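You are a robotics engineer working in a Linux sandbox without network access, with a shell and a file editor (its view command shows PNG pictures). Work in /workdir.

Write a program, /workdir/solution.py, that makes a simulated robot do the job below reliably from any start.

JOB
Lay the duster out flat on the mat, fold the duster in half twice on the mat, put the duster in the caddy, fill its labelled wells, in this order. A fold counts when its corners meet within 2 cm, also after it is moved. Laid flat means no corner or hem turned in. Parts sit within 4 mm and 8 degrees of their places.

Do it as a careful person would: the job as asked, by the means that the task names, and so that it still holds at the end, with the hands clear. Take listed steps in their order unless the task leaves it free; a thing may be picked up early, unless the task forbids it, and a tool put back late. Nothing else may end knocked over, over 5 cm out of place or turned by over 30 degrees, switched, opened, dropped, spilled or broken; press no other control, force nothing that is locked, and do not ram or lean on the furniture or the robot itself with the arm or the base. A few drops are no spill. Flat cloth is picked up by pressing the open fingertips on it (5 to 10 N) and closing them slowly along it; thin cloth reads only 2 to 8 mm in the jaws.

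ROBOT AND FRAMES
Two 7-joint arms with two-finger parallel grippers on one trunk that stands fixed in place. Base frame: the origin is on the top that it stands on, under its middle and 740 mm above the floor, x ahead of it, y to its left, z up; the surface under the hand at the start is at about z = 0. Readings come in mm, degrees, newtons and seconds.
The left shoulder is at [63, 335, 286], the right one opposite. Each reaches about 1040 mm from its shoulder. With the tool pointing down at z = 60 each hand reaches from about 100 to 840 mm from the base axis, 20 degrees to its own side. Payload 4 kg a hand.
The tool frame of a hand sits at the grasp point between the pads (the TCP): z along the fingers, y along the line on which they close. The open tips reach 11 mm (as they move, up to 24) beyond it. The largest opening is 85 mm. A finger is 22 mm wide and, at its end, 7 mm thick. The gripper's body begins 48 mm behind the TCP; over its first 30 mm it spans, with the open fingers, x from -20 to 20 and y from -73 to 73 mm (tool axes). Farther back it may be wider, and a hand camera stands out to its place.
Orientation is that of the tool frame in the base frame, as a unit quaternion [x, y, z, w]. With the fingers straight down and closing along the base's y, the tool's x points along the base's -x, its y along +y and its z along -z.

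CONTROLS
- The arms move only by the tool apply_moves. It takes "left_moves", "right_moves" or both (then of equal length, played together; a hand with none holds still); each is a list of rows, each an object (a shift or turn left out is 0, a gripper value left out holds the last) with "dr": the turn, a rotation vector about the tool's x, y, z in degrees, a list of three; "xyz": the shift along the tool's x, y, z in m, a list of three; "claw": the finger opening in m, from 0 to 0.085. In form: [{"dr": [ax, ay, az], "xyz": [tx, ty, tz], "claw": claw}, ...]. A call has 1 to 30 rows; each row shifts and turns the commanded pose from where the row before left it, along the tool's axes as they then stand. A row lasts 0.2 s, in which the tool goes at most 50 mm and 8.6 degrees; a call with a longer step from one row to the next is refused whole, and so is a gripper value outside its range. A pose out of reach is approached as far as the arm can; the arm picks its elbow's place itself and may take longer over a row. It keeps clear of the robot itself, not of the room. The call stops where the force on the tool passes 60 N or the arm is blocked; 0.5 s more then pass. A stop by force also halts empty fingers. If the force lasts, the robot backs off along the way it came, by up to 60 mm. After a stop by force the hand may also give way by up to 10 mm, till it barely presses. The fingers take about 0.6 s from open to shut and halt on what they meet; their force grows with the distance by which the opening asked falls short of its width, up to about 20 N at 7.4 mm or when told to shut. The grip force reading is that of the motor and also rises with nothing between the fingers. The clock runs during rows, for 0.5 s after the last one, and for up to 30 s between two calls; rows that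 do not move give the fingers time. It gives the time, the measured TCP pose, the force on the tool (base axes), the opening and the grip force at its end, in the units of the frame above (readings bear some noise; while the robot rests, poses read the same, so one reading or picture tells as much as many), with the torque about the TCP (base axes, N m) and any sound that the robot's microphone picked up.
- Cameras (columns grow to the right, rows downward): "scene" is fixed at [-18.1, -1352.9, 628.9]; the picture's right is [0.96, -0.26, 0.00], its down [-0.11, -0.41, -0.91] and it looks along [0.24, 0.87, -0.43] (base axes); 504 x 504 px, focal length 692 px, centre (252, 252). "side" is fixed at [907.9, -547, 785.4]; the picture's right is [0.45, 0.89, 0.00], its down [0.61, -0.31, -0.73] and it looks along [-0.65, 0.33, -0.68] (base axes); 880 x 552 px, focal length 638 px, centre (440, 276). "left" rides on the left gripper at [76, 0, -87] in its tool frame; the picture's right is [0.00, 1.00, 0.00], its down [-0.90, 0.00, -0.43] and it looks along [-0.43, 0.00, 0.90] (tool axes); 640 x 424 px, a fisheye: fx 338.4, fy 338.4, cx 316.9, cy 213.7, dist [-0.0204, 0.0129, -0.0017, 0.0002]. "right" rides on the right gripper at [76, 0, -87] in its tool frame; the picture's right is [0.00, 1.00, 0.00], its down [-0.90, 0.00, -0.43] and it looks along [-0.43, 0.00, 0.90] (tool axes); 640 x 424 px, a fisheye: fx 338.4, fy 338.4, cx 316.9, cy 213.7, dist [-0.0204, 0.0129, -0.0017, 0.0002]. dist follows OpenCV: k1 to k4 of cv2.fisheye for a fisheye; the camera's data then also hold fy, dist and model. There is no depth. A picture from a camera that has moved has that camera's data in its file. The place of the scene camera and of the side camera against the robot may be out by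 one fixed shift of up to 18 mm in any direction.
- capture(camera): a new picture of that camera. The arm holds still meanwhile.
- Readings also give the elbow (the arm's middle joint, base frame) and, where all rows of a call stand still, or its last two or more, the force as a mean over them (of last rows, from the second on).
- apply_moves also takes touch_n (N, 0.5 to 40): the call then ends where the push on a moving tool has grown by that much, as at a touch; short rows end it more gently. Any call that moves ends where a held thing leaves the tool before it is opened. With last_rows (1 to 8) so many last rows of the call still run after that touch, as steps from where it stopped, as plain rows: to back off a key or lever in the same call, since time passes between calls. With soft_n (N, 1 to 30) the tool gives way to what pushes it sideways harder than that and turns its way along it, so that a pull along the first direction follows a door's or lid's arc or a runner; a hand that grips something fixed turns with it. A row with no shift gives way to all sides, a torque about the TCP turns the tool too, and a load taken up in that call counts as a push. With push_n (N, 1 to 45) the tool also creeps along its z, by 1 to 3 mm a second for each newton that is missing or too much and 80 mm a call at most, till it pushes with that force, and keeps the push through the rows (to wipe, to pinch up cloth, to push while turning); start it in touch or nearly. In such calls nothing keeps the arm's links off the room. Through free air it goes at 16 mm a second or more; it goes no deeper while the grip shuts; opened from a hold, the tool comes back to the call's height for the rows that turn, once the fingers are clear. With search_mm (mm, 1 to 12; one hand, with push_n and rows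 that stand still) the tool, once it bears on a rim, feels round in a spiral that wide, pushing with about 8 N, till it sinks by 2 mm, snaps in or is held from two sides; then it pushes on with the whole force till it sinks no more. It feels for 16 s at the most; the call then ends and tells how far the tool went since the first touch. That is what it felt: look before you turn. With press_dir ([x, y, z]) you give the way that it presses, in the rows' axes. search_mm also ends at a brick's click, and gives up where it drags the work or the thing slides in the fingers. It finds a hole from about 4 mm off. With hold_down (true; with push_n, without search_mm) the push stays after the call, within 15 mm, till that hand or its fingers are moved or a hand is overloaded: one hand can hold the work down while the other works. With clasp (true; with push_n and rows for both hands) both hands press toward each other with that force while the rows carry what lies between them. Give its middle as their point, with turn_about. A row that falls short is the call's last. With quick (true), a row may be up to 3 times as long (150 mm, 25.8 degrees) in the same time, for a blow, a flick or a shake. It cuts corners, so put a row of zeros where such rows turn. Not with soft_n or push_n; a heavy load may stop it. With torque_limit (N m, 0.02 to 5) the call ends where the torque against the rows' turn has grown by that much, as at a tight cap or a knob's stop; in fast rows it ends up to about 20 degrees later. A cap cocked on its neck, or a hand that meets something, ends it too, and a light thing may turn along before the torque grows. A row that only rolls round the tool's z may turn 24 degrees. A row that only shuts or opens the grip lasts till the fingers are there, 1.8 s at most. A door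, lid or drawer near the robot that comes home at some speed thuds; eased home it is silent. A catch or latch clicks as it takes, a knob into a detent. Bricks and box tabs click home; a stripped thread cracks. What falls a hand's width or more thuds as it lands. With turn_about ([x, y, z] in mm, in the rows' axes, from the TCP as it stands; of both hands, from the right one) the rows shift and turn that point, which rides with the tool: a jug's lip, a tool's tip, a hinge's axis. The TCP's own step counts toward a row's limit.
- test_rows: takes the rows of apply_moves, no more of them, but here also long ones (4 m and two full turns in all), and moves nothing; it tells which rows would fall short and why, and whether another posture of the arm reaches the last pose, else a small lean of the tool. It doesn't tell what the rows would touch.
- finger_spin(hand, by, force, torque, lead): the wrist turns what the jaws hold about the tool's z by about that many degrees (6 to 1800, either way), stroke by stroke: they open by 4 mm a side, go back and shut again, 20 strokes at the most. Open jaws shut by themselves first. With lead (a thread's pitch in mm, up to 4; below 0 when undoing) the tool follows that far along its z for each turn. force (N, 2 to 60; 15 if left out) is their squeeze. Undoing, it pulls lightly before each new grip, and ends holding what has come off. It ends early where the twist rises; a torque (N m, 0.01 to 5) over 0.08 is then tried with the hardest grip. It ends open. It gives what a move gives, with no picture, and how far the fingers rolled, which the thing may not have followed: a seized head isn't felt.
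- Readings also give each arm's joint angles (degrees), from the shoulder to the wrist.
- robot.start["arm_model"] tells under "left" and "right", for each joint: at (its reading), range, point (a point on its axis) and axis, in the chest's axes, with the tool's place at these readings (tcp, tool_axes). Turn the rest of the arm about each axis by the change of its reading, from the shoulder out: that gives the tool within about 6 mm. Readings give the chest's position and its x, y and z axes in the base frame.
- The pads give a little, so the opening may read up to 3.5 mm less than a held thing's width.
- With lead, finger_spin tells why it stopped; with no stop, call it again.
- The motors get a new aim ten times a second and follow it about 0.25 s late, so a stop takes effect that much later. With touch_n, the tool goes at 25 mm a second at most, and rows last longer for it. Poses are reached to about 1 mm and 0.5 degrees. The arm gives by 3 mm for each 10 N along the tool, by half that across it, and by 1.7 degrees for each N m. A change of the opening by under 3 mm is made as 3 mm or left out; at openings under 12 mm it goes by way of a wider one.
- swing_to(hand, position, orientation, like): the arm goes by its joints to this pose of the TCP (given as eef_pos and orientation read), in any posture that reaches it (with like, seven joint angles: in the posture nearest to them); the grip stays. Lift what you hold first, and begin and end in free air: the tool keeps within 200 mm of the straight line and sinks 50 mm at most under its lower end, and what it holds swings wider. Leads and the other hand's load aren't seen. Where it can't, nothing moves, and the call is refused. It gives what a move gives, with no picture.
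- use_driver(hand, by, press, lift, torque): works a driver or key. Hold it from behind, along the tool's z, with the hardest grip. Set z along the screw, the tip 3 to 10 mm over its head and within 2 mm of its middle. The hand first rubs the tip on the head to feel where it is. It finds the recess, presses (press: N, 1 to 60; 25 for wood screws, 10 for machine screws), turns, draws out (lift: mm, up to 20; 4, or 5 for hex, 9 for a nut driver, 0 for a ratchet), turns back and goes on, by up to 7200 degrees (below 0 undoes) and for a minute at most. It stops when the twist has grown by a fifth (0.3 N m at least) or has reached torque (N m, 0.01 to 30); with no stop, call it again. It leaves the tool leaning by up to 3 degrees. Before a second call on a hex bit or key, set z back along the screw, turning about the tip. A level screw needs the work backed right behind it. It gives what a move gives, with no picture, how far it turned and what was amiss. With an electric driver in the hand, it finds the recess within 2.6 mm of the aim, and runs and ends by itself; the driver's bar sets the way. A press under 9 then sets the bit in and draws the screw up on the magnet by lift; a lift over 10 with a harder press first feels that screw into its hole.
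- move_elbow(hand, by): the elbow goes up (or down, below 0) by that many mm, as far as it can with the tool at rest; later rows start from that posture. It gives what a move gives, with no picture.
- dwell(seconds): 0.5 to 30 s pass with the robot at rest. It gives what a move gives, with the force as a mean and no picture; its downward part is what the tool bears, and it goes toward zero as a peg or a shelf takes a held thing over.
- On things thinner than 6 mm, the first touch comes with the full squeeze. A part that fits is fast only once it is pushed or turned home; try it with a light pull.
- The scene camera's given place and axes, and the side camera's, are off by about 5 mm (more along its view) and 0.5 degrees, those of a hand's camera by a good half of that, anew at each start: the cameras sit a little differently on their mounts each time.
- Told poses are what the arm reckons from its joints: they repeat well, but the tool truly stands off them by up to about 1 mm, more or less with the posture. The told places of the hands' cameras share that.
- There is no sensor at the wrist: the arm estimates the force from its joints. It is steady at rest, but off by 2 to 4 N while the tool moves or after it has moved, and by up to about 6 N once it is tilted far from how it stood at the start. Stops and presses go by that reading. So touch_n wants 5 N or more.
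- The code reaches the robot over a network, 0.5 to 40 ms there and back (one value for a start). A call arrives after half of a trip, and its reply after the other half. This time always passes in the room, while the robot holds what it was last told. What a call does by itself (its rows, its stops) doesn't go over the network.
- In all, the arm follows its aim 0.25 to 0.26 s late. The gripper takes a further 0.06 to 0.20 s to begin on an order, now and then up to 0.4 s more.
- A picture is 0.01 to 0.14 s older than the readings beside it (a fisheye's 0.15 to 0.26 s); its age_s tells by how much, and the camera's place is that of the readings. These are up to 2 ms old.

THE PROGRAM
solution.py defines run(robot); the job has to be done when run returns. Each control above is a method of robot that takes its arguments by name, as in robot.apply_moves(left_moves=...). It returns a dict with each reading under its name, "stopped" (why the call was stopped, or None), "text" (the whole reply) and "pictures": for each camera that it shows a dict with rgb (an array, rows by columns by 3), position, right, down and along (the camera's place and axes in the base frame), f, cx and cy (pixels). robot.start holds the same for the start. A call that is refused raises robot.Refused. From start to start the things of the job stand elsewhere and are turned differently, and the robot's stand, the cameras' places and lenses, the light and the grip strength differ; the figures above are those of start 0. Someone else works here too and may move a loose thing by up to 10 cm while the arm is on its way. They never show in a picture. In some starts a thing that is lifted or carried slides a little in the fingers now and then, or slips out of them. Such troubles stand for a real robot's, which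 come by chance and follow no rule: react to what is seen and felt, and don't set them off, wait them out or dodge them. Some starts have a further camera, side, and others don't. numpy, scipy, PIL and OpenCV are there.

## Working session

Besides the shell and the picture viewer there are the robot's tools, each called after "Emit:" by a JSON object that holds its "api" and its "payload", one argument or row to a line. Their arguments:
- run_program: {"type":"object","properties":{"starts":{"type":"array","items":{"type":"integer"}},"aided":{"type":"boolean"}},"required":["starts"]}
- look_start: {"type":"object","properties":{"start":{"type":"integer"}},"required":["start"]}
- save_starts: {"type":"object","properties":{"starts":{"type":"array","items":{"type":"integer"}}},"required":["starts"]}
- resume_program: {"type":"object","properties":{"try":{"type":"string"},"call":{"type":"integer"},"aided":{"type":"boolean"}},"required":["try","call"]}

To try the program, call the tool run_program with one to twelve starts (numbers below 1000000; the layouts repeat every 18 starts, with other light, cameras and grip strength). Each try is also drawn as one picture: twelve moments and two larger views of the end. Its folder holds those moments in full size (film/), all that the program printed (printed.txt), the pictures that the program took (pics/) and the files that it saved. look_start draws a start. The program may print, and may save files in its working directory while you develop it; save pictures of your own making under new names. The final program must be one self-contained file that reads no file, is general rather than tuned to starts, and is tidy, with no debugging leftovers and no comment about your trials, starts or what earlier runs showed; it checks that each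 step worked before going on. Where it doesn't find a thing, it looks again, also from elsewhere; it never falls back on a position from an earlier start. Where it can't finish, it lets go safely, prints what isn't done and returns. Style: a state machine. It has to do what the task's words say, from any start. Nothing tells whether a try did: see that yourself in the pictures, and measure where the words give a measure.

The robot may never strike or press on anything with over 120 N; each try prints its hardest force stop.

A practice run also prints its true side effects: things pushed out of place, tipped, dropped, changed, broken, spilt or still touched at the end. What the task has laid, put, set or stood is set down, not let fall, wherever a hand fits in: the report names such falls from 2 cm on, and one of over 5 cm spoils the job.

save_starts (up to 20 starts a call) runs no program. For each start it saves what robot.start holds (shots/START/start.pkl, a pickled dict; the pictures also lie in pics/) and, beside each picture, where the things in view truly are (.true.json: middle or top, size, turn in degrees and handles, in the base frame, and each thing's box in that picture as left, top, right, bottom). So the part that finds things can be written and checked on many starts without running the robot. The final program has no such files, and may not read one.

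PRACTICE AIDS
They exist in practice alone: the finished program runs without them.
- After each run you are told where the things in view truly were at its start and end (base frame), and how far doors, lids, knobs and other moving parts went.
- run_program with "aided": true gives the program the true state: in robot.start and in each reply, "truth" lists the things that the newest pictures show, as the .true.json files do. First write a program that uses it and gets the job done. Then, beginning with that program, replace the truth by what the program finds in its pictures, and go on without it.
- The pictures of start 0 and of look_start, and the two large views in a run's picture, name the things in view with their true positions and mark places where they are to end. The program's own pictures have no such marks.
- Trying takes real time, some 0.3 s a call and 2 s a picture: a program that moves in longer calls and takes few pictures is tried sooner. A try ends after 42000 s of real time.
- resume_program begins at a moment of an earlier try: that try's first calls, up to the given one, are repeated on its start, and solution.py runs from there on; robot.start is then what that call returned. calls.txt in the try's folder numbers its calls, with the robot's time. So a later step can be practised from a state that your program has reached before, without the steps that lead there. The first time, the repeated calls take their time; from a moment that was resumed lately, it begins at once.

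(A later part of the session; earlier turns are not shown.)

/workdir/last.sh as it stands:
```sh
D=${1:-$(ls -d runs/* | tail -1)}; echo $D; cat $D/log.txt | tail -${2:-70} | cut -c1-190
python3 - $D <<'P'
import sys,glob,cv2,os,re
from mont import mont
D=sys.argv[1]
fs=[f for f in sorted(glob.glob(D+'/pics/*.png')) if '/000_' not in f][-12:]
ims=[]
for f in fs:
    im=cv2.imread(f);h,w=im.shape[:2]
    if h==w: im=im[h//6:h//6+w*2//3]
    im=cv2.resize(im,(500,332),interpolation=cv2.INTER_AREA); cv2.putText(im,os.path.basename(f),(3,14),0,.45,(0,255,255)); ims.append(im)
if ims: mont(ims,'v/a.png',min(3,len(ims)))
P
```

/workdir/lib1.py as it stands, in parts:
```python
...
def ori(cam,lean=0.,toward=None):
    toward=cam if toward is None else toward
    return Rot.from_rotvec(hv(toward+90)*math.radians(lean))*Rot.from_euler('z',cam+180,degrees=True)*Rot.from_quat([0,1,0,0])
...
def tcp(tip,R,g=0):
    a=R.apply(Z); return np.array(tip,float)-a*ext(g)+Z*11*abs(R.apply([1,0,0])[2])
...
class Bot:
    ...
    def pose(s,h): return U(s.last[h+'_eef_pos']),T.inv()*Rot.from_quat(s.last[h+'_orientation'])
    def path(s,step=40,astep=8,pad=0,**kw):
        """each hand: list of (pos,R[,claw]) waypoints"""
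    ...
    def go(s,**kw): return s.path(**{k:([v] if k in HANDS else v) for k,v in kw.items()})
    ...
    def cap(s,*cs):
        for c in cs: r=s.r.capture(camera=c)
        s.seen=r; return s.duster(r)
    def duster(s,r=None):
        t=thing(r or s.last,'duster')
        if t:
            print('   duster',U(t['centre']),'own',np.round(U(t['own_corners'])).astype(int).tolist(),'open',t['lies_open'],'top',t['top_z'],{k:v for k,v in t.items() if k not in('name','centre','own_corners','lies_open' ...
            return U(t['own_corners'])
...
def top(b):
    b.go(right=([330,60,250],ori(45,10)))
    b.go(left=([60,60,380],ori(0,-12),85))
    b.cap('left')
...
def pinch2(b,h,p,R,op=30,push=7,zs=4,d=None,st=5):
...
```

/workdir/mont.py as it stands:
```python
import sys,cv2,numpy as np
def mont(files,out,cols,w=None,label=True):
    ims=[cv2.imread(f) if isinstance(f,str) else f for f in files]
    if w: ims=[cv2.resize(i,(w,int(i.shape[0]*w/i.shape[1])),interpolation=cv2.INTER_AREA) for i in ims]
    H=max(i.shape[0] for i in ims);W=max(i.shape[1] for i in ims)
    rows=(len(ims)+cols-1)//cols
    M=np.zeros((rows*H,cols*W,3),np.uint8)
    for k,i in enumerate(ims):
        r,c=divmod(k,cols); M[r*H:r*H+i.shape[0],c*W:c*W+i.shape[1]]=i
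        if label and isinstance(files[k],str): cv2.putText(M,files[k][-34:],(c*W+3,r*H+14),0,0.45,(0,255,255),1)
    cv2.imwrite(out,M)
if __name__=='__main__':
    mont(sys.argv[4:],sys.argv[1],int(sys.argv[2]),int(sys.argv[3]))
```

View /workdir/v/a.png

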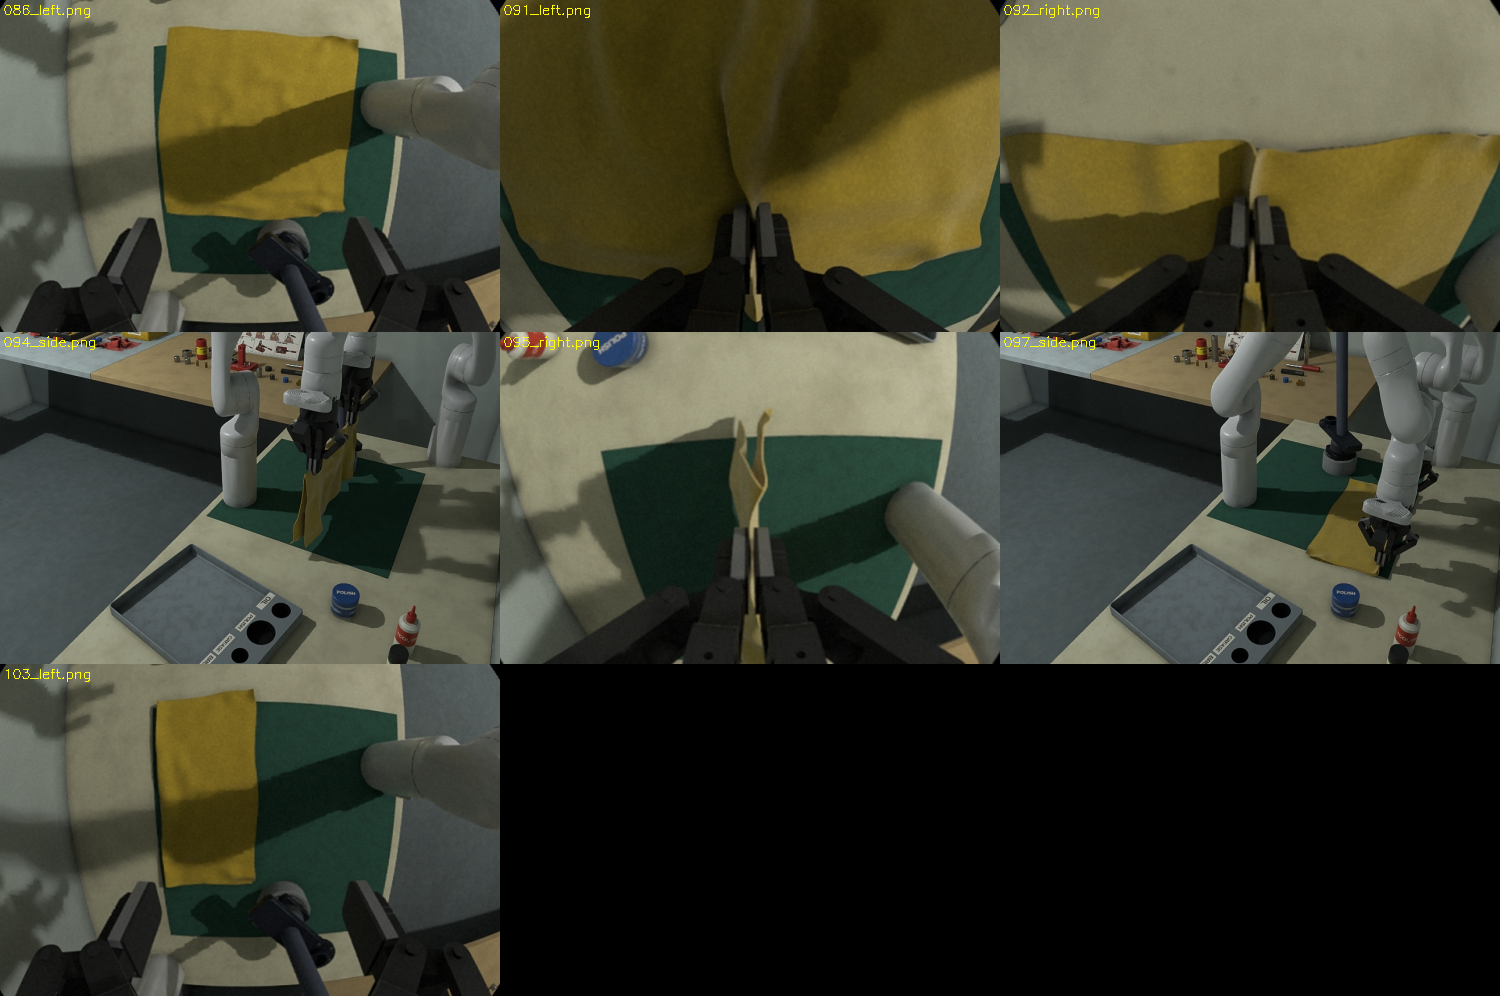

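```bash
cd /workdir && tail -1 runs/021_start4/calls.txt; cat > e19.py <<'E'
def run(robot):
    b=Bot(robot)
    c=b.duster(robot.start)
    b.go(left=([-100,230,420],ori(0,-10),85))
    m=np.array([77,141,0]);R=ori(90)
    b.go(right=(m+Z*130,R,56))
    pinch2(b,'right',m,R,56,7,zs=6)
    b.cap('right')
    def W(*ws): return [(tcp(w,R),R) for w in ws]
    b.path(right=W([77,141,100],[77,141,200]),step=20)
    b.cap('side','right','left')
    b.path(right=W([30,141,190],[75,141,135],[150,141,65],[200,141,16]),step=20)
    b.cap('side')
    b.go(right=(None,None,50),pad=1);b.duster()
    b.go(right=(b.pose('right')[0]+[0,0,80],None,60))
    top(b)
E
cat lib1.py e19.py > solution.py
```

```text
77 154.4 s capture
```

Emit:
{"api": "resume_program", "payload": {
  "try": "021_start4",
  "call": 77,
  "aided": true
}}

```text
start 4: the program ran to its end; ended at 181 s after 16 calls; force stops 0; side effects: none; picture: runs/022_start4/film.png
truly, at the start (base frame, mm): duster middle [393.0, -526.0, 17.0], its own corners [[247.0, -512.0, 12.0], [364.0, -676.0, 5.0], [498.0, -587.0, 5.0], [402.0, -381.0, 5.0]], 34% lying open; mat top [110.0, -103.0, 2.0], turned 45.0 degrees; caddy top [391.0, -525.0, 4.0], turned 34.0 degrees; caddy middle [423.0, -503.0, 13.0], turned -56.0 degrees; tool oil dropper middle [174.0, -436.0, 54.0], turned -32.0 degrees; polish tin middle [396.0, -254.0, 23.0], turned 71.0 degrees; grease stick middle [266.0, -404.0, 40.0], turned 110.0 degrees; round brush middle [287.0, -322.0, 53.0], turned -50.0 degrees; deep twenty-four socket middle [585.0, -682.0, 33.0], turned -57.0 degrees; spark plug socket middle [641.0, -623.0, 32.0], turned -66.0 degrees; short thirty-two socket middle [524.0, -744.0, 19.0], turned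 151.0 degrees; tall socket extension middle [639.0, -740.0, 63.0], turned -75.0 degrees; deep eighteen socket middle [576.0, -797.0, 33.0], turned 165.0 degrees; drive adaptor middle [705.0, -565.0, 20.0], turned -58.0 degrees; deep twenty-seven socket middle [699.0, -679.0, 33.0], turned -60.0 degrees; short twenty-four socket middle [756.0, -619.0, 19.0], turned 175.0 degrees
truly, at the end (base frame, mm): duster middle [306.0, -102.0, 10.0], its own corners [[196.0, -143.0, 10.0], [186.0, -96.0, 5.0], [189.0, -66.0, 3.0], [190.0, -69.0, 6.0]], 29% lying open; mat top [110.0, -103.0, 2.0], turned 45.0 degrees; caddy top [391.0, -525.0, 4.0], turned 34.0 degrees; caddy middle [423.0, -503.0, 13.0], turned -56.0 degrees; tool oil dropper middle [601.0, -171.0, 54.0], turned 146.0 degrees; polish tin middle [488.0, -234.0, 23.0], turned 67.0 degrees; grease stick middle [652.0, -227.0, 40.0], turned -96.0 degrees; round brush middle [708.0, -276.0, 53.0], turned 85.0 degrees
```

```bash
cd /workdir && sh last.sh
```

```text
runs/022_start4
   duster [ 72.1 134.4   5. ] own [[256, 49, 13], [251, 56, 1], [-103, 54, 3], [-96, 48, 7]] open 0.51 top 18.0 {}
t=156.4 rt=1 l [-101.2  230.   419. ] F=[0.9, 0.4, 2.6] gap=85.1 g=0.0 J=[ 60 -17   2 101   3  86 -13] elb=[-459  308  688] 
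t=159.2 rt=2 r [ 78.4 140.9 128.4] F=[0.3, -0.9, -0.3] gap=56.3 g=0.1 J=[ 25  24 -36 120  22  42 -30] elb=[190 -40 671] 
t=161.3 rt=3 r [ 76.6 141.5  29.9] F=[0.6, -0.6, -0.5] gap=56.3 g=0.0 J=[ 36  37 -24 126  36  24 -44] elb=[171  50 625] 
t=167.0 rt=28 r [ 76.  141.9  28.3] F=[-0.2, 0.7, 5.1] gap=3.1 g=25.6 J=[ 36  37 -23 126  37  23 -44] elb=[169  50 624] 
   duster [ 72.1 135.8   7. ] own [[231, 49, 14], [234, 57, 3], [-85, 58, 3], [-77, 52, 7]] open 0.45 top 42.0 {}
   duster [ 72.1 135.8   7. ] own [[231, 49, 14], [234, 57, 3], [-85, 58, 3], [-77, 52, 7]] open 0.45 top 42.0 {}
t=170.3 rt=17 r [ 77.2 142.  221.3] F=[1.0, -0.9, -0.8] gap=3.1 g=25.2 J=[ 18  15 -43 111  12  59 -21] elb=[ 180 -106  693] 
   duster [ 77.8 137.2 125. ] own [[106, 35, 57], [87, 54, 32], [70, 78, 23], [57, 78, 34]] open 0.08 top 219.0 {}
t=174.2 rt=20 r [200.7 140.4  40.4] F=[0.1, 0.1, 1.7] gap=3.1 g=24.9 J=[ 13  36 -27 124  35  28 -21] elb=[261   8 628] 
   duster [136.5 137.9  11. ] own [[89, 33, 10], [49, 59, 5], [30, 82, 3], [33, 81, 6]] open 0.27 top 56.0 {}
t=175.8 rt=4 r [199.8 140.6  40. ] F=[0.1, 0.5, 0.4] gap=49.6 g=0.0 J=[ 13  36 -26 124  35  27 -22] elb=[259   9 628] 
   duster [137.9 139.3  10. ] own [[89, 33, 10], [49, 59, 5], [30, 82, 3], [33, 81, 6]] open 0.29 top 45.0 {}
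t=176.7 rt=1 r [200.3 140.7 119.9] F=[1.7, -0.9, 0.6] gap=59.6 g=0.1 J=[  4  27 -38 120  25  42 -13] elb=[252 -61 664] 
t=178.4 rt=1 r [330.   60.3 250.2] F=[-0.3, 0.0, 0.2] gap=59.6 g=0.0 J=[-18  16 -30 102   6  74 -13] elb=[ 229 -150  691] 
t=180.8 rt=1 l [ 60.   61.6 380.8] F=[-0.8, 1.1, 1.0] gap=85.1 g=0.1 J=[ 67  12 -13  81  10  78 -35] elb=[-259  243  698] 
   duster [137.9 139.3  10. ] own [[89, 33, 10], [49, 59, 5], [30, 82, 3], [33, 81, 6]] open 0.29 top 45.0 {}
```

View /workdir/v/a.png

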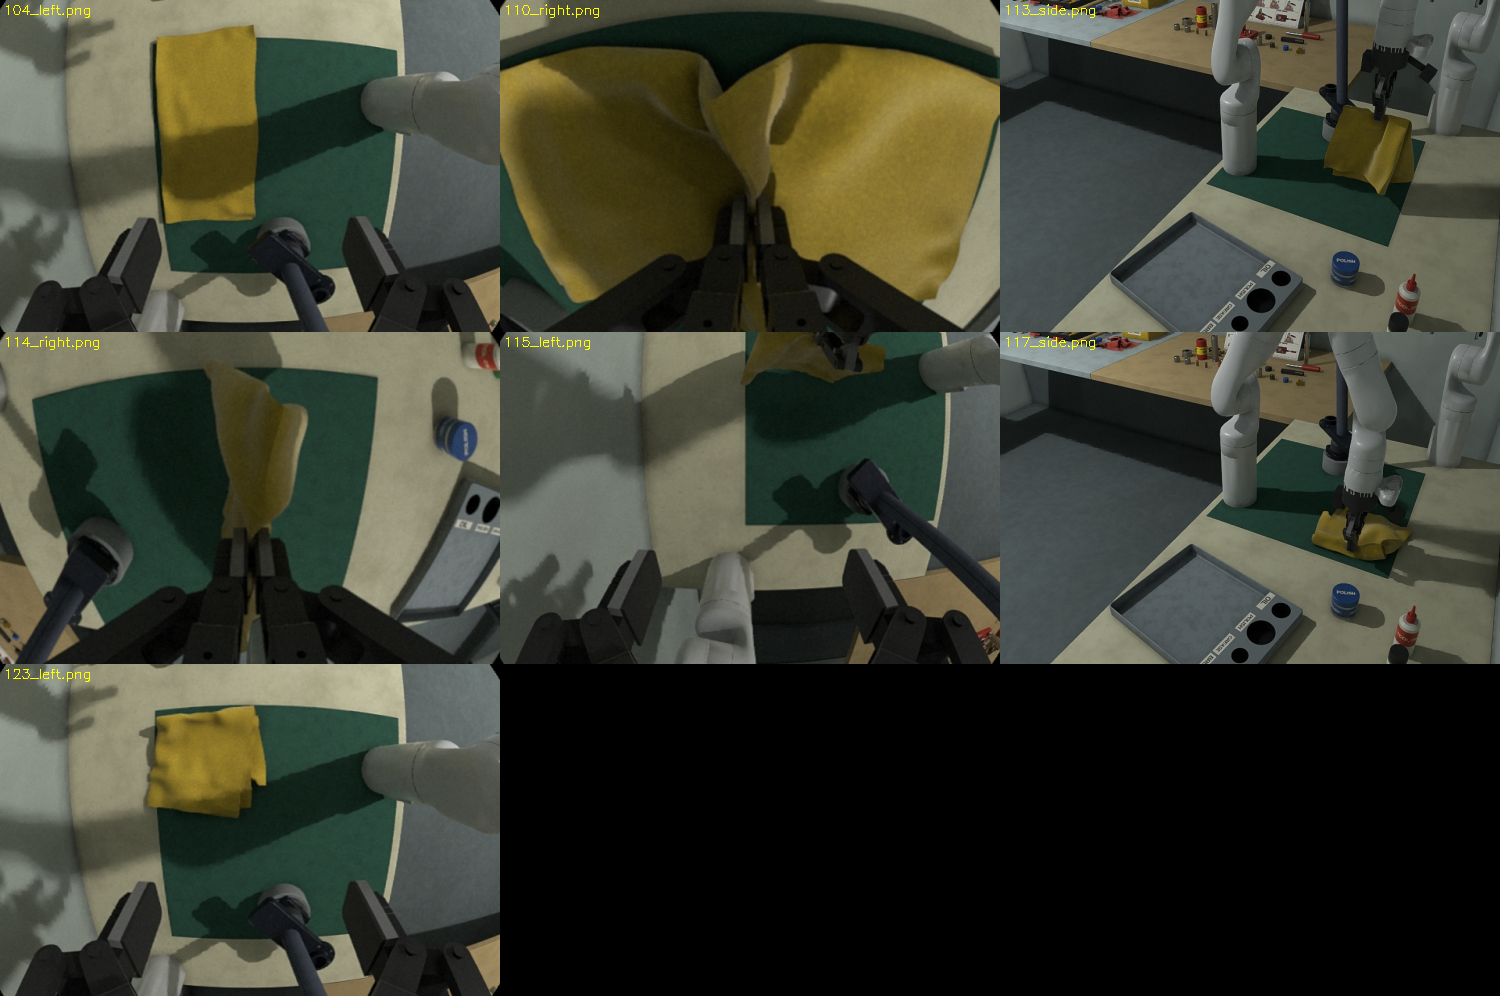

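```bash
cd /workdir && ls && ls runs && cut -c1-220 lib1.py | head -400
```

```text
crop.py
e1.py
e10.py
e11.py
e12.py
e13.py
e14.py
e15.py
e16.py
e17.py
e18.py
e19.py
e2.py
e3.py
e4.py
e5.py
e6.py
e7.py
e8.py
e9.py
k1.py
kin.py
last.sh
lib0.py
lib1.py
mont.py
orth.py
pics
runs
shots
solution.py
start0
summ.py
v
vis.py
002_start4
003_start4
004_start4
005_start4
006_start4
007_start4
008_start4
009_start4
010_start4
011_start4
012_start4
013_start4
014_start4
015_start4
016_start4
017_start4
018_start4
019_start4
020_start4
021_start4
022_start4
import math, time, pickle
import numpy as np, cv2
from scipy.spatial.transform import Rotation as Rot
_log=open('log.txt','w')
_print=print
def print(*a): _print(*a,file=_log,flush=True)
np.set_printoptions(precision=1,suppress=True,linewidth=200)
T=Rot.from_euler('z',-45,degrees=True); O=np.array([110.,-103,0])
def B(p): return O+T.apply(np.array(p,float))
def U(p): return T.inv().apply(np.array(p,float)-O)
def hv(a): return np.array([math.cos(math.radians(a)),math.sin(math.radians(a)),0.])
def hd(d): return math.degrees(math.atan2(d[1],d[0]))
Z=np.array([0,0,1.])
def ori(cam,lean=0.,toward=None):
    toward=cam if toward is None else toward
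    return Rot.from_rotvec(hv(toward+90)*math.radians(lean))*Rot.from_euler('z',cam+180,degrees=True)*Rot.from_quat([0,1,0,0])
def ext(g): return 11+math.sqrt(57.5**2-(g/2-5.5)**2)-44
def tcp(tip,R,g=0):
    a=R.apply(Z); return np.array(tip,float)-a*ext(g)+Z*11*abs(R.apply([1,0,0])[2])
class Kin:
    def __init__(s,m,chest):
        s.at=np.array(m['at']);s.rng=np.array(m['range']);s.pt=U(np.array(m['point'])+chest)
        s.ax=T.inv().apply(np.array(m['axis']));s.ax/=np.linalg.norm(s.ax,axis=1)[:,None]
        s.tcp=U(np.array(m['tcp'])+chest); s.R=(T.inv()*Rot.from_matrix(np.array(m['tool_axes']).T)).as_matrix()
        s.sg=np.sign(s.ax[0][2])
    def fk(s,q):
        R=np.eye(3);t=np.zeros(3);P=[];A=[]
        for i in range(7):
            p=R@s.pt[i]+t;a=R@s.ax[i];P.append(p);A.append(a)
            Ri=cv2.Rodrigues(a*math.radians(q[i]-s.at[i]))[0]
            R=Ri@R;t=Ri@(t-p)+p
        return R@s.tcp+t,R@s.R,np.array(P),np.array(A)
    def ik(s,p,R,q0,rest=0):
        q=np.array(q0,float);R=R.as_matrix()
        for it in range(60):
            t,Rt,P,A=s.fk(q)
            e=np.r_[p-t,300*cv2.Rodrigues(R@Rt.T)[0].ravel()]
            J=np.vstack([np.cross(A,t-P).T,300*A.T])
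            Ji=J.T@np.linalg.inv(J@J.T+100*np.eye(6))
            d=Ji@e
            z=np.zeros(7); z[2]=-math.radians(q[2]-rest)*.5
            d+=z-Ji@(J@z)
            d*=min(1,.4/np.abs(d).max())
            q=np.clip(q+np.degrees(d),s.rng[:,0],s.rng[:,1])
            if np.abs(d).max()<1e-3:break
        return q,np.linalg.norm(e)
    def solve(s,p,R,rest=0):
        h=hd(p-R.apply([0,0,310])-s.pt[0]); j7=(h-hd(R.apply([1,0,0]))+180)%360-180
        return s.ik(p,R,[s.sg*(h-45),20,0,100,0,60,-s.sg*j7],rest)
HANDS=('left','right')
class Bot:
    def __init__(s,robot):
        s.r=robot; s.last=robot.start
        m=robot.start.get('arm_model') or pickle.loads(MODEL)
        s.K={h:Kin(m[h],np.array(robot.start['chest position'])) for h in HANDS}
    def pose(s,h): return U(s.last[h+'_eef_pos']),T.inv()*Rot.from_quat(s.last[h+'_orientation'])
    def path(s,step=40,astep=8,pad=0,**kw):
        """each hand: list of (pos,R[,claw]) waypoints"""
        W={h:kw.pop(h) for h in HANDS if h in kw}
        cur={h:s.pose(h) for h in W}; rows={h:[] for h in W}
        for k in range(len(next(iter(W.values())))):
            n=1;tg={}
            for h in W:
                w=W[h][k];p0,R0=cur[h]
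                p=p0 if w[0] is None else np.array(w[0],float);R=R0 if w[1] is None else w[1]
                tg[h]=p,R,(w[2] if len(w)>2 else None)
                n=max(n,math.ceil(np.linalg.norm(p-p0)/step),math.ceil(np.degrees((R0.inv()*R).magnitude())/astep))
            for h,(p,R,c) in tg.items():
                p0,R0=cur[h];rv=(R0.inv()*R).as_rotvec()
                for i in range(n):
                    r={'xyz':((R0*Rot.from_rotvec(rv*i/n)).inv().apply((p-p0)/n)/1000).tolist(),'dr':np.degrees(rv/n).tolist()}
                    if c is not None:r['claw']=c/1000
                    rows[h].append(r)
                cur[h]=p,R
        for h in W: rows[h]+=[{}]*pad
        for i in range(0,len(rows[h]),30):
            s.call('apply_moves',W,**{h+'_moves':v[i:i+30] for h,v in rows.items()},**kw)
            if s.last['stopped']: break
        return s.last
    def go(s,**kw): return s.path(**{k:([v] if k in HANDS else v) for k,v in kw.items()})
    def call(s,name,hs,**kw):
        t=time.time(); s.last=getattr(s.r,name)(**kw); s.show(hs,time.time()-t); return s.last
    def swing(s,h,p,R,rest=0):
        p=np.array(p,float);q,e=s.K[h].solve(p,R,rest)
        print('swing',h,q,round(e,1))
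        return s.call('swing_to',[h],hand=h,position=B(p).tolist(),orientation=(T*R).as_quat().tolist(),like=q.tolist())
    def show(s,hs,dt=0):
        L=s.last
        for h in hs:
            print(f"t={L['clock']:.1f} rt={dt:.0f} {h[0]} {U(L[h+'_eef_pos'])} F={L[h+'_wrist_force']} gap={L[h+'_finger_gap']} g={L[h+'_grip_force']} J={np.round(L[h+'_joint angles']).astype(int)} elb={np.round(U(L[h+'_
    def cap(s,*cs):
        for c in cs: r=s.r.capture(camera=c)
        s.seen=r; return s.duster(r)
    def duster(s,r=None):
        t=thing(r or s.last,'duster')
        if t:
            print('   duster',U(t['centre']),'own',np.round(U(t['own_corners'])).astype(int).tolist(),'open',t['lies_open'],'top',t['top_z'],{k:v for k,v in t.items() if k not in('name','centre','own_corners','lies_open'
            return U(t['own_corners'])
    def pinch(s,h,p,R,op=30,zs=4,push=7,steps=6,hover=45):
        s.go(**{h:(tcp(np.r_[p[:2],zs+hover],R,op),R,op)})
        s.go(**{h:(tcp(np.r_[p[:2],zs+4],R,op),R,op)})
        s.call('apply_moves',[h],**{h+'_moves':[{}]*3+[{'claw':op*(1-(i+1)/steps)/1000} for i in range(steps)]+[{}]*2},push_n=push,press_dir=R.inv().apply(-Z).tolist())
        s.duster()
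def thing(r,name):
    for t in r.get('truth') or []:
        if name in t['name'] and 'centre' in t: return t
MODEL=b'\x80\x04\x95\xad\x06\x00\x00\x00\x00\x00\x00}\x94(\x8c\x04left\x94}\x94(\x8c\x02at\x94]\x94(G@G\xe7\xae\x14z\xe1HG@CC\xd7\n=p\xa4G@\x02Q\xeb\x85\x1e\xb8RG@N\xc0\x00\x00\x00\x00\x00G\xbf\xf6\xe1G\xae\x14z\xe1G@T\x
def pair(m,a,S): return np.array(m,float)-hv(a)*S/2,np.array(m,float)+hv(a)*S/2
def slide(b,push,n,**hs):
    rows={}
    for h,d in hs.items():
        R=b.pose(h)[1]; rows[h+'_moves']=[{}]*3+[{'xyz':(R.inv().apply(np.array(d,float))/n/1000).tolist()}]*n
    kw={}
    if len(hs)==1: kw['press_dir']=R.inv().apply(-Z).tolist()
    b.call('apply_moves',list(hs),push_n=push,**rows,**kw); b.duster()
def top(b):
    b.go(right=([330,60,250],ori(45,10)))
    b.go(left=([60,60,380],ori(0,-12),85))
    b.cap('left')
def loc(b,h,d): return (b.pose(h)[1].inv().apply(np.array(d,float))/1000).tolist()
def tipgrip(b,h,c,out,R,op=30,inset=27,push=6,zs=2,steps=5,follow=1.):
    """corner c, outward heading; the inner finger stays put"""
    p=np.r_[c[:2],0]-hv(out)*(inset-op/2)
    b.path(**{h:[(tcp(p+Z*(zs+45),R,op),R,op),(tcp(p+Z*(zs+4),R,op),R,op)]})
    d=loc(b,h,-hv(out)*op/2/steps*follow)
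    b.call('apply_moves',[h],**{h+'_moves':[{}]*3+[{'claw':op*(1-(i+1)/steps)/1000,'xyz':d} for i in range(steps)]+[{}]*2},push_n=push,press_dir=R.inv().apply(-Z).tolist())
    b.duster()
def laydown(b,A,S,mid,fin):
    pass
def edgegrip(b,h,c,out,R,op=30,inset=27,push=6,zs=2,follow=1.):
    p=np.r_[c[:2],0]-hv(out)*(inset-op/2)
    b.path(**{h:[(tcp(p+Z*(zs+45),R,op),R,op),(tcp(p+Z*(zs+4),R,op),R,op)]})
    gs=list(np.arange(op-6,12.5,-6));rows=[{}]*3;g0=op
    for g in gs+[0]:
        if g==0: rows+=[{'claw':0.,'xyz':loc(b,h,-hv(out)*g0/2*follow)}]
        else: rows+=[{'claw':g/1000,'xyz':loc(b,h,-hv(out)*(g0-g)/2*follow)}]
        g0=g
    b.call('apply_moves',[h],**{h+'_moves':rows+[{}]*3},push_n=push,press_dir=R.inv().apply(-Z).tolist())
    b.duster()
def pinch2(b,h,p,R,op=30,push=7,zs=4,d=None,st=5):
    p=np.r_[p[:2],0]
    b.path(**{h:[(tcp(p+Z*(zs+45),R,op),R,op),(tcp(p+Z*(zs+4),R,op),R,op)]})
    rows=[{}]*3;g0=op
    for g in list(np.arange(op-st,11.9,-st))+[0]:
        rows+=[{'claw':g/1000}]
        if d is not None: rows[-1]['xyz']=loc(b,h,d*(g0-g)/2)
        g0=g
    b.call('apply_moves',[h],**{h+'_moves':rows+[{}]*4},push_n=push,press_dir=R.inv().apply(-Z).tolist())
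    b.duster()
```

```bash
cd /workdir && cat e3.py; echo ------; cat e11.py; echo ------; cat e18.py; echo -----; cat e19.py; cat last.sh; cat vis.py; cat crop.py
```

```text
ITEMS={'oil':(35,50),'polish':(52,32),'grease':(30,45),'brush':(26,45)}
def park(b):
    base=b.K['right'].pt[0]
    it={n:U(thing(b.r.start,n)['centre']) for n in ITEMS}
    order=sorted(it,key=lambda n:-np.linalg.norm((it[n]-base)[:2]))
    for k,n in enumerate(order):
        d,z=ITEMS[n];p=np.r_[it[n][:2],z];h=hd(p-base);R=ori(h,35)
        b.swing('right',p+Z*130,R)
        b.go(right=(None,None,d+22))
        b.go(right=(p,R))
        b.go(right=(None,None,0),pad=3)
        b.go(right=(p+Z*110,R))
        q=np.array([620-75*k,300,z]);R2=ori(180,35)
        b.path(right=[((p+q)/2+Z*110,ori((h+180)/2,35)),(q+Z*110,R2)])
        b.go(right=(q+Z*.5,R2))
        b.go(right=(None,None,d+22),pad=2)
        b.go(right=(q+Z*130,R2))
    b.cap('side')
def run(robot):
    b=Bot(robot)
    c=b.duster(robot.start)
    p,R=b.pose('left')
    b.go(left=([150,200,300],R))
    b.swing('left',[-50,150,250],ori(-45))
    park(b)
    m=c.mean(0)
    e=(c[0]-c[3])*[1,1,0];e/=np.linalg.norm(e);n=np.cross(Z,e)
    pl=c[3]+e*28+n*16; pr=c[0]+(n-e)*23
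    RL=ori(hd(n),-25); RR=ori(hd(n)-45,12)
    b.swing('right',pr+Z*200,RR)
    b.cap('right')
    b.pinch('right',pr,RR,hover=70)
    b.cap('right')
    b.swing('left',pl+[-80,30,200],RL)
    b.cap('left')
    b.pinch('left',pl,RL,hover=70)
    b.cap('left')
    b.go(left=(pl+Z*100,None),right=(pr+Z*100,None),step=25)
    b.cap('left','right','side')
------
def run(robot):
    b=Bot(robot)
    c=b.duster(robot.start)
    t=[t for t in robot.start['truth'] if t['name']=='caddy' and 'top' in t][0]
    m=U(t['top']);a=(t['yaw']+45+45)%90-45
    n=hv(a);e=hv(a+90)
    def tr(p): return np.array([(p-m)@n,(p-m)@e])
    pl=m+n*(-112+17)+e*(tr(c[3])[1]-15); pr=m+n*(tr(c[0])[0]+18)+e*(-112+27)
    RL=ori(a,-22); RR=ori(a-30,10,a)
    b.swing('right',pr+Z*200,RR)
    b.pinch('right',pr,RR,op=24,hover=60)
    b.cap('right')
    b.swing('left',pl+[-80,30,200],RL)
    b.pinch('left',pl,RL,op=26,hover=60)
    assert b.last['right_finger_gap']>.8
    b.go(left=(pl+Z*100,None),right=(pr+Z*100,None),step=25)
    L=[];Rr=[]
    for m,a,S,RL,RR in[([370,-60,230],-90,220,ori(0,-22),ori(-30,10,0)),([300,40,360],-70,270,ori(15,-18),ori(10,5,0)),([230,150,420],-40,285,ori(40,-12),ori(60,0)),([110,270,420],0,295,ori(70,10,0),ori(110,0))]:
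        l,r=pair(m,a,S);L.append((l,RL));Rr.append((r,RR))
    b.path(left=L,right=Rr,step=30,pad=3)
    b.cap('scene','side','right')
    L=[];Rr=[]
    for m,RL,RR in[([100,280,365],ori(70,10,0),ori(110,0)),([95,225,320],ori(70,10,0),ori(110,5)),([85,45,170],ori(70,20,0),ori(90,20,45))]:
        l,r=pair(m,0,295);L.append((l,RL));Rr.append((r,RR))
    b.path(left=L,right=Rr,step=25)
    b.cap('side')
    RL=ori(70,15,30);RR=ori(60,35,45)
    b.go(left=(tcp([-65,-108,12],RL),RL),right=(tcp([230,-100,12],RR),RR),step=20)
    b.go(left=(None,None,35),right=(None,None,35),pad=1)
    b.go(left=(b.pose('left')[0]+[10,10,120],None,60),right=(b.pose('right')[0]+[10,10,120],None,60))
    top(b)
------
def named(c):
    m=c.mean(0);return [c[np.argmax((c-m)@hv(a))]*[1,1,0] for a in(-135,-45,45,135)]
def run(robot):
    b=Bot(robot)
    A,Bc,C,D=named(b.duster(robot.start))
    l0=(A+D)/2;r0=(Bc+C)/2;a=hd(r0-l0);m=(l0+r0)/2
    l0,r0=pair(m,a,262)
    R=ori(a)
    b.go(left=(l0+[20,20,170],R,36),right=(r0+Z*150,R,36))
    b.path(left=[(tcp(l0+Z*6,R,36),R)],right=[(tcp(r0+Z*6,R,36),R)])
    rows=[{}]*3+[{'claw':g/1000} for g in(31,26,21,16,12,0)]+[{}]*4
    b.call('apply_moves',HANDS,left_moves=rows,right_moves=rows,push_n=6);b.duster()
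    b.cap('left','right')
    def W(*ws):
        o={'left':[],'right':[]}
        for u,v,z in ws:
            l,r=pair([u,v,z],0,258);o['left'].append((tcp(l,R),R));o['right'].append((tcp(r,R),R))
        return o
    b.path(**W((m[0]+5,m[1],100),(m[0]+8,m[1],195)),step=20)
    b.cap('side','right')
    b.path(**W((m[0]+8,25,190),(m[0]+5,75,135),(m[0]-3,150,65),(m[0]-8,212,12)),step=20)
    b.cap('side')
    b.go(left=(None,None,40),right=(None,None,40),pad=1);b.duster()
    b.go(left=(b.pose('left')[0]+[0,0,80],None,60),right=(b.pose('right')[0]+[0,0,80],None,60))
    top(b)
-----
def run(robot):
    b=Bot(robot)
    c=b.duster(robot.start)
    b.go(left=([-100,230,420],ori(0,-10),85))
    m=np.array([77,141,0]);R=ori(90)
    b.go(right=(m+Z*130,R,56))
    pinch2(b,'right',m,R,56,7,zs=6)
    b.cap('right')
    def W(*ws): return [(tcp(w,R),R) for w in ws]
    b.path(right=W([77,141,100],[77,141,200]),step=20)
    b.cap('side','right','left')
    b.path(right=W([30,141,190],[75,141,135],[150,141,65],[200,141,16]),step=20)
    b.cap('side')
    b.go(right=(None,None,50),pad=1);b.duster()
    b.go(right=(b.pose('right')[0]+[0,0,80],None,60))
    top(b)
D=${1:-$(ls -d runs/* | tail -1)}; echo $D; cat $D/log.txt | tail -${2:-70} | cut -c1-190
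python3 - $D <<'P'
import sys,glob,cv2,os,re
from mont import mont
D=sys.argv[1]
fs=[f for f in sorted(glob.glob(D+'/pics/*.png')) if '/000_' not in f][-12:]
ims=[]
for f in fs:
    im=cv2.imread(f);h,w=im.shape[:2]
    if h==w: im=im[h//6:h//6+w*2//3]
    im=cv2.resize(im,(500,332),interpolation=cv2.INTER_AREA); cv2.putText(im,os.path.basename(f),(3,14),0,.45,(0,255,255)); ims.append(im)
if ims: mont(ims,'v/a.png',min(3,len(ims)))
P
import json,numpy as np,cv2,math
from lib0 import uv,touv,S2
def load(f):
    f=f.rsplit('.',1)[0]
    c=json.load(open(f+'.json'))
    for k in('position','right','down','along'): c[k]=np.array(c[k],float)
    c['rgb']=cv2.imread(f+'.png')[...,::-1].copy()
    return c
def project(c,P):
    d=np.asarray(P,float)-c['position']
    x,y,z=d@c['right'],d@c['down'],d@c['along']
    if c.get('model')=='fisheye':
        r=np.hypot(x,y)+1e-9; th=np.arctan2(r,z); k=c['dist']; t2=th*th
        s=th*(1+t2*(k[0]+t2*(k[1]+t2*(k[2]+t2*k[3]))))/r
        return np.stack([c['cx']+c['f']*x*s,c['cy']+c['fy']*y*s],-1)
    return np.stack([c['cx']+c['f']*x/z,c['cy']+c['f']*y/z],-1)
def ray(c,px):
    px=np.asarray(px,float)
    x=(px[...,0]-c['cx'])/c['f']; y=(px[...,1]-c['cy'])/c.get('fy',c['f'])
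    if c.get('model')=='fisheye':
        rd=np.hypot(x,y)+1e-12; th=rd.copy(); k=c['dist']
        for _ in range(8):
            t2=th*th; th=rd/(1+t2*(k[0]+t2*(k[1]+t2*(k[2]+t2*k[3]))))
        x,y,z=x/rd*np.sin(th),y/rd*np.sin(th),np.cos(th)
    else: z=np.ones_like(x)
    d=x[...,None]*c['right']+y[...,None]*c['down']+z[...,None]*c['along']
    return d/np.linalg.norm(d,axis=-1,keepdims=True)
def hit(c,px,z):
    d=ray(c,px); return c['position']+d*((z-c['position'][2])/d[...,2])[...,None]
def ortho(c,z=0,u0=-450,u1=850,v0=-300,v1=500,s=1.,grid=True):
    U,V=np.meshgrid(np.arange(u0,u1,1/s),np.arange(v1,v0,-1/s))
    P=np.stack([110+(U+V)*S2,-103+(V-U)*S2,np.full(U.shape,float(z))],-1)
    p=project(c,P).astype(np.float32)
    im=cv2.remap(c['rgb'][...,::-1].copy(),p[...,0],p[...,1],cv2.INTER_CUBIC)
    if grid:
        for u in range(-400,900,100):
            x=int((u-u0)*s); cv2.line(im,(x,0),(x,im.shape[0]),(120,120,0),1); cv2.putText(im,str(u),(x+2,12),0,.4,(0,255,255))
        for v in range(-300,600,100):
            y=int((v1-v)*s); cv2.line(im,(0,y),(im.shape[1],y),(120,120,0),1); cv2.putText(im,str(v),(2,y-2),0,.4,(0,255,255))
    return im
import cv2,sys
from mont import mont
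from vis import *
from lib0 import uv
def crop(f,x,y,w=160,o=500):
    im=cv2.imread(f); im=cv2.getRectSubPix(im,(w,w),(float(x),float(y))); im=cv2.resize(im,(o,o),interpolation=cv2.INTER_CUBIC)
    return (255*(im/255.)**.65).astype('uint8')
def at(f,u,v,z=5,w=160,o=500):
    c=load(f);x,y=project(c,np.array([110+(u+v)*S2,-103+(v-u)*S2,z]));return crop(f,x,y,w,o)
```

View /workdir/start0/pics/000_side.png

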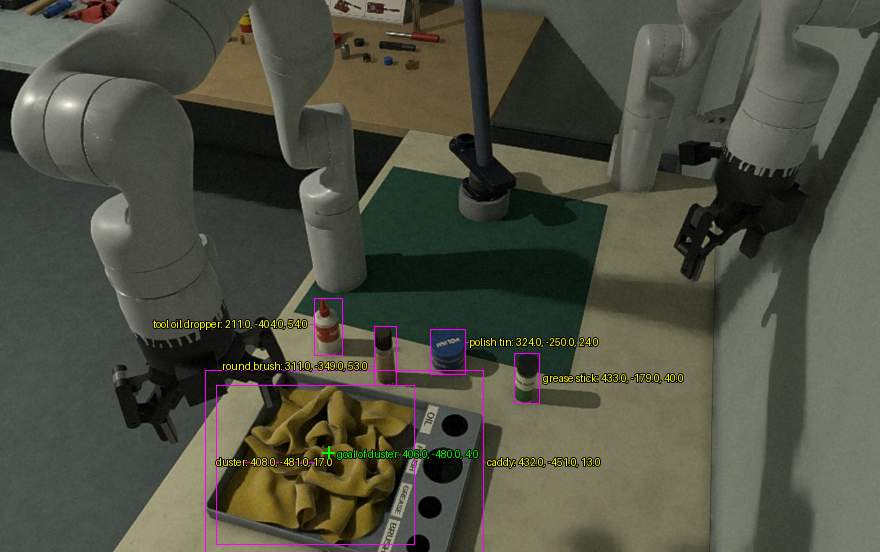

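```bash
cd /workdir && sh last.sh runs/021_start4; ls runs/021_start4 runs/021_start4/pics; tail -30 runs/021_start4/calls.txt | cut -c1-150
```

```text
runs/021_start4
   duster [79.2 43.8  4. ] own [[247, -142, 15], [269, 206, 1], [-87, 224, 3], [-90, -128, 5]] open 0.98 top 15.0 {}
t=131.8 rt=1 l [-25.9  65.5 169.1] F=[0.7, 1.1, 1.0] gap=36.4 g=0.0 J=[ 75  19  -4 112   2  49 -32] elb=[-218  207  683] 
t=131.8 rt=1 r [215.5  34.9 150.4] F=[1.2, -0.2, 1.1] gap=35.6 g=0.1 J=[ 10   7 -15 134   3  39 -75] elb=[ 160 -157  703] 
t=133.1 rt=1 l [-46.5  46.7  28.2] F=[0.4, 2.0, 0.3] gap=36.4 g=0.0 J=[ 80  36  -3 121   4  23 -38] elb=[-137  134  626] 
t=133.1 rt=1 r [215.2  33.4  28.3] F=[-0.5, 0.0, 0.1] gap=35.6 g=0.1 J=[ 21  30  -3 143  14   7 -85] elb=[218  -6 650] 
t=141.6 rt=42 l [-45.5  46.   27.7] F=[1.5, 2.0, 5.8] gap=2.5 g=2.8 J=[ 80  36  -2 121   4  23 -38] elb=[-137  132  626] 
t=141.6 rt=42 r [215.1  33.2  27.4] F=[-0.5, -0.6, 7.2] gap=2.5 g=5.2 J=[ 20  30  -4 143  14   6 -85] elb=[218  -5 649] 
   duster [79.9 41.7  5. ] own [[256, -126, 9], [267, 190, 1], [-88, 207, 3], [-91, -114, 4]] open 0.9 top 31.0 {}
   duster [79.9 41.7  5. ] own [[256, -126, 9], [267, 190, 1], [-88, 207, 3], [-91, -114, 4]] open 0.9 top 31.0 {}
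t=144.1 rt=12 l [-36.6  40.5 216.6] F=[0.7, 0.0, -0.1] gap=2.5 g=3.1 J=[ 78  16  -5 106   2  58 -36] elb=[-242  213  691] 
t=144.1 rt=12 r [221.3  41.5 218.3] F=[0.5, -0.9, -0.4] gap=2.5 g=5.3 J=[  8   0 -14 125   0  55 -70] elb=[ 129 -200  707] 
   duster [ 88.4  38.9 113. ] own [[270, 16, 37], [258, 49, 29], [-74, 58, 27], [-76, 24, 28]] open 0.1 top 208.0 {}
t=147.8 rt=17 l [-53.  211.7  36. ] F=[-0.2, 1.4, 0.1] gap=2.5 g=2.5 J=[ 54  31  -3 134   5  16 -14] elb=[-130  242  648] 
t=147.8 rt=17 r [206.3 210.7  34.6] F=[0.0, -0.3, 0.9] gap=2.5 g=5.3 J=[ 26  39 -10 112  13  31 -93] elb=[214  52 614] 
   duster [ 71.4 133.6   5. ] own [[256, 49, 13], [252, 57, 1], [-103, 54, 3], [-96, 48, 8]] open 0.49 top 25.0 {}
t=149.2 rt=3 l [-52.8 211.6  36.5] F=[-0.1, 0.6, 0.9] gap=40.3 g=0.1 J=[ 55  30  -2 134   5  16 -14] elb=[-130  241  649] 
t=149.2 rt=3 r [206.2 210.   34.5] F=[0.4, -0.3, 0.9] gap=40.3 g=0.0 J=[ 26  39 -10 112  13  31 -93] elb=[214  52 615] 
   duster [ 72.1 134.4   5. ] own [[256, 49, 13], [251, 56, 1], [-103, 54, 3], [-96, 48, 7]] open 0.51 top 18.0 {}
t=150.1 rt=1 l [-52.5 212.3 116.7] F=[1.5, -0.3, 0.5] gap=60.5 g=0.1 J=[ 52  17  -5 130   3  34 -12] elb=[-218  261  688] 
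t=150.1 rt=1 r [206.3 210.2 114.9] F=[1.2, -1.1, 0.9] gap=60.5 g=0.0 J=[ 24  29 -13 108   9  43 -90] elb=[202  -6 653] 
t=152.1 rt=1 r [330.   59.9 250.5] F=[1.3, 0.0, -0.3] gap=60.5 g=0.1 J=[-15  16 -26 102   5  74 -12] elb=[ 226 -145  691] 
t=154.4 rt=2 l [ 58.9  59.  380. ] F=[0.7, 0.9, 1.6] gap=85.1 g=0.1 J=[ 68  12 -12  81   9  78 -35] elb=[-260  243  698] 
   duster [ 72.1 134.4   5. ] own [[256, 49, 13], [251, 56, 1], [-103, 54, 3], [-96, 48, 7]] open 0.51 top 18.0 {}
runs/021_start4:
calls.txt
film
film.png
log.txt
pics
printed.txt
solution.py

runs/021_start4/pics:
086_left.json
086_left.png
091_left.json
091_left.png
092_right.json
092_right.png
094_side.json
094_side.png
095_right.json
095_right.png
097_side.json
097_side.png
103_left.json
103_left.png
48 107.3 s apply_moves
49 108.5 s apply_moves
50 115.0 s apply_moves
51 115.7 s apply_moves
52 115.7 s capture
53 115.8 s capture
54 115.8 s capture
55 119.7 s apply_moves
56 119.7 s capture
57 122.4 s apply_moves
58 124.1 s apply_moves
59 125.4 s apply_moves
60 127.1 s apply_moves
61 129.7 s apply_moves
62 129.7 s capture
63 131.8 s apply_moves
64 133.1 s apply_moves
65 141.6 s apply_moves
66 141.6 s capture
67 141.6 s capture
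68 144.1 s apply_moves
69 144.1 s capture
70 144.1 s capture
71 147.8 s apply_moves
72 147.8 s capture
73 149.2 s apply_moves
74 150.1 s apply_moves
75 152.1 s apply_moves
76 154.4 s apply_moves
77 154.4 s capture
```

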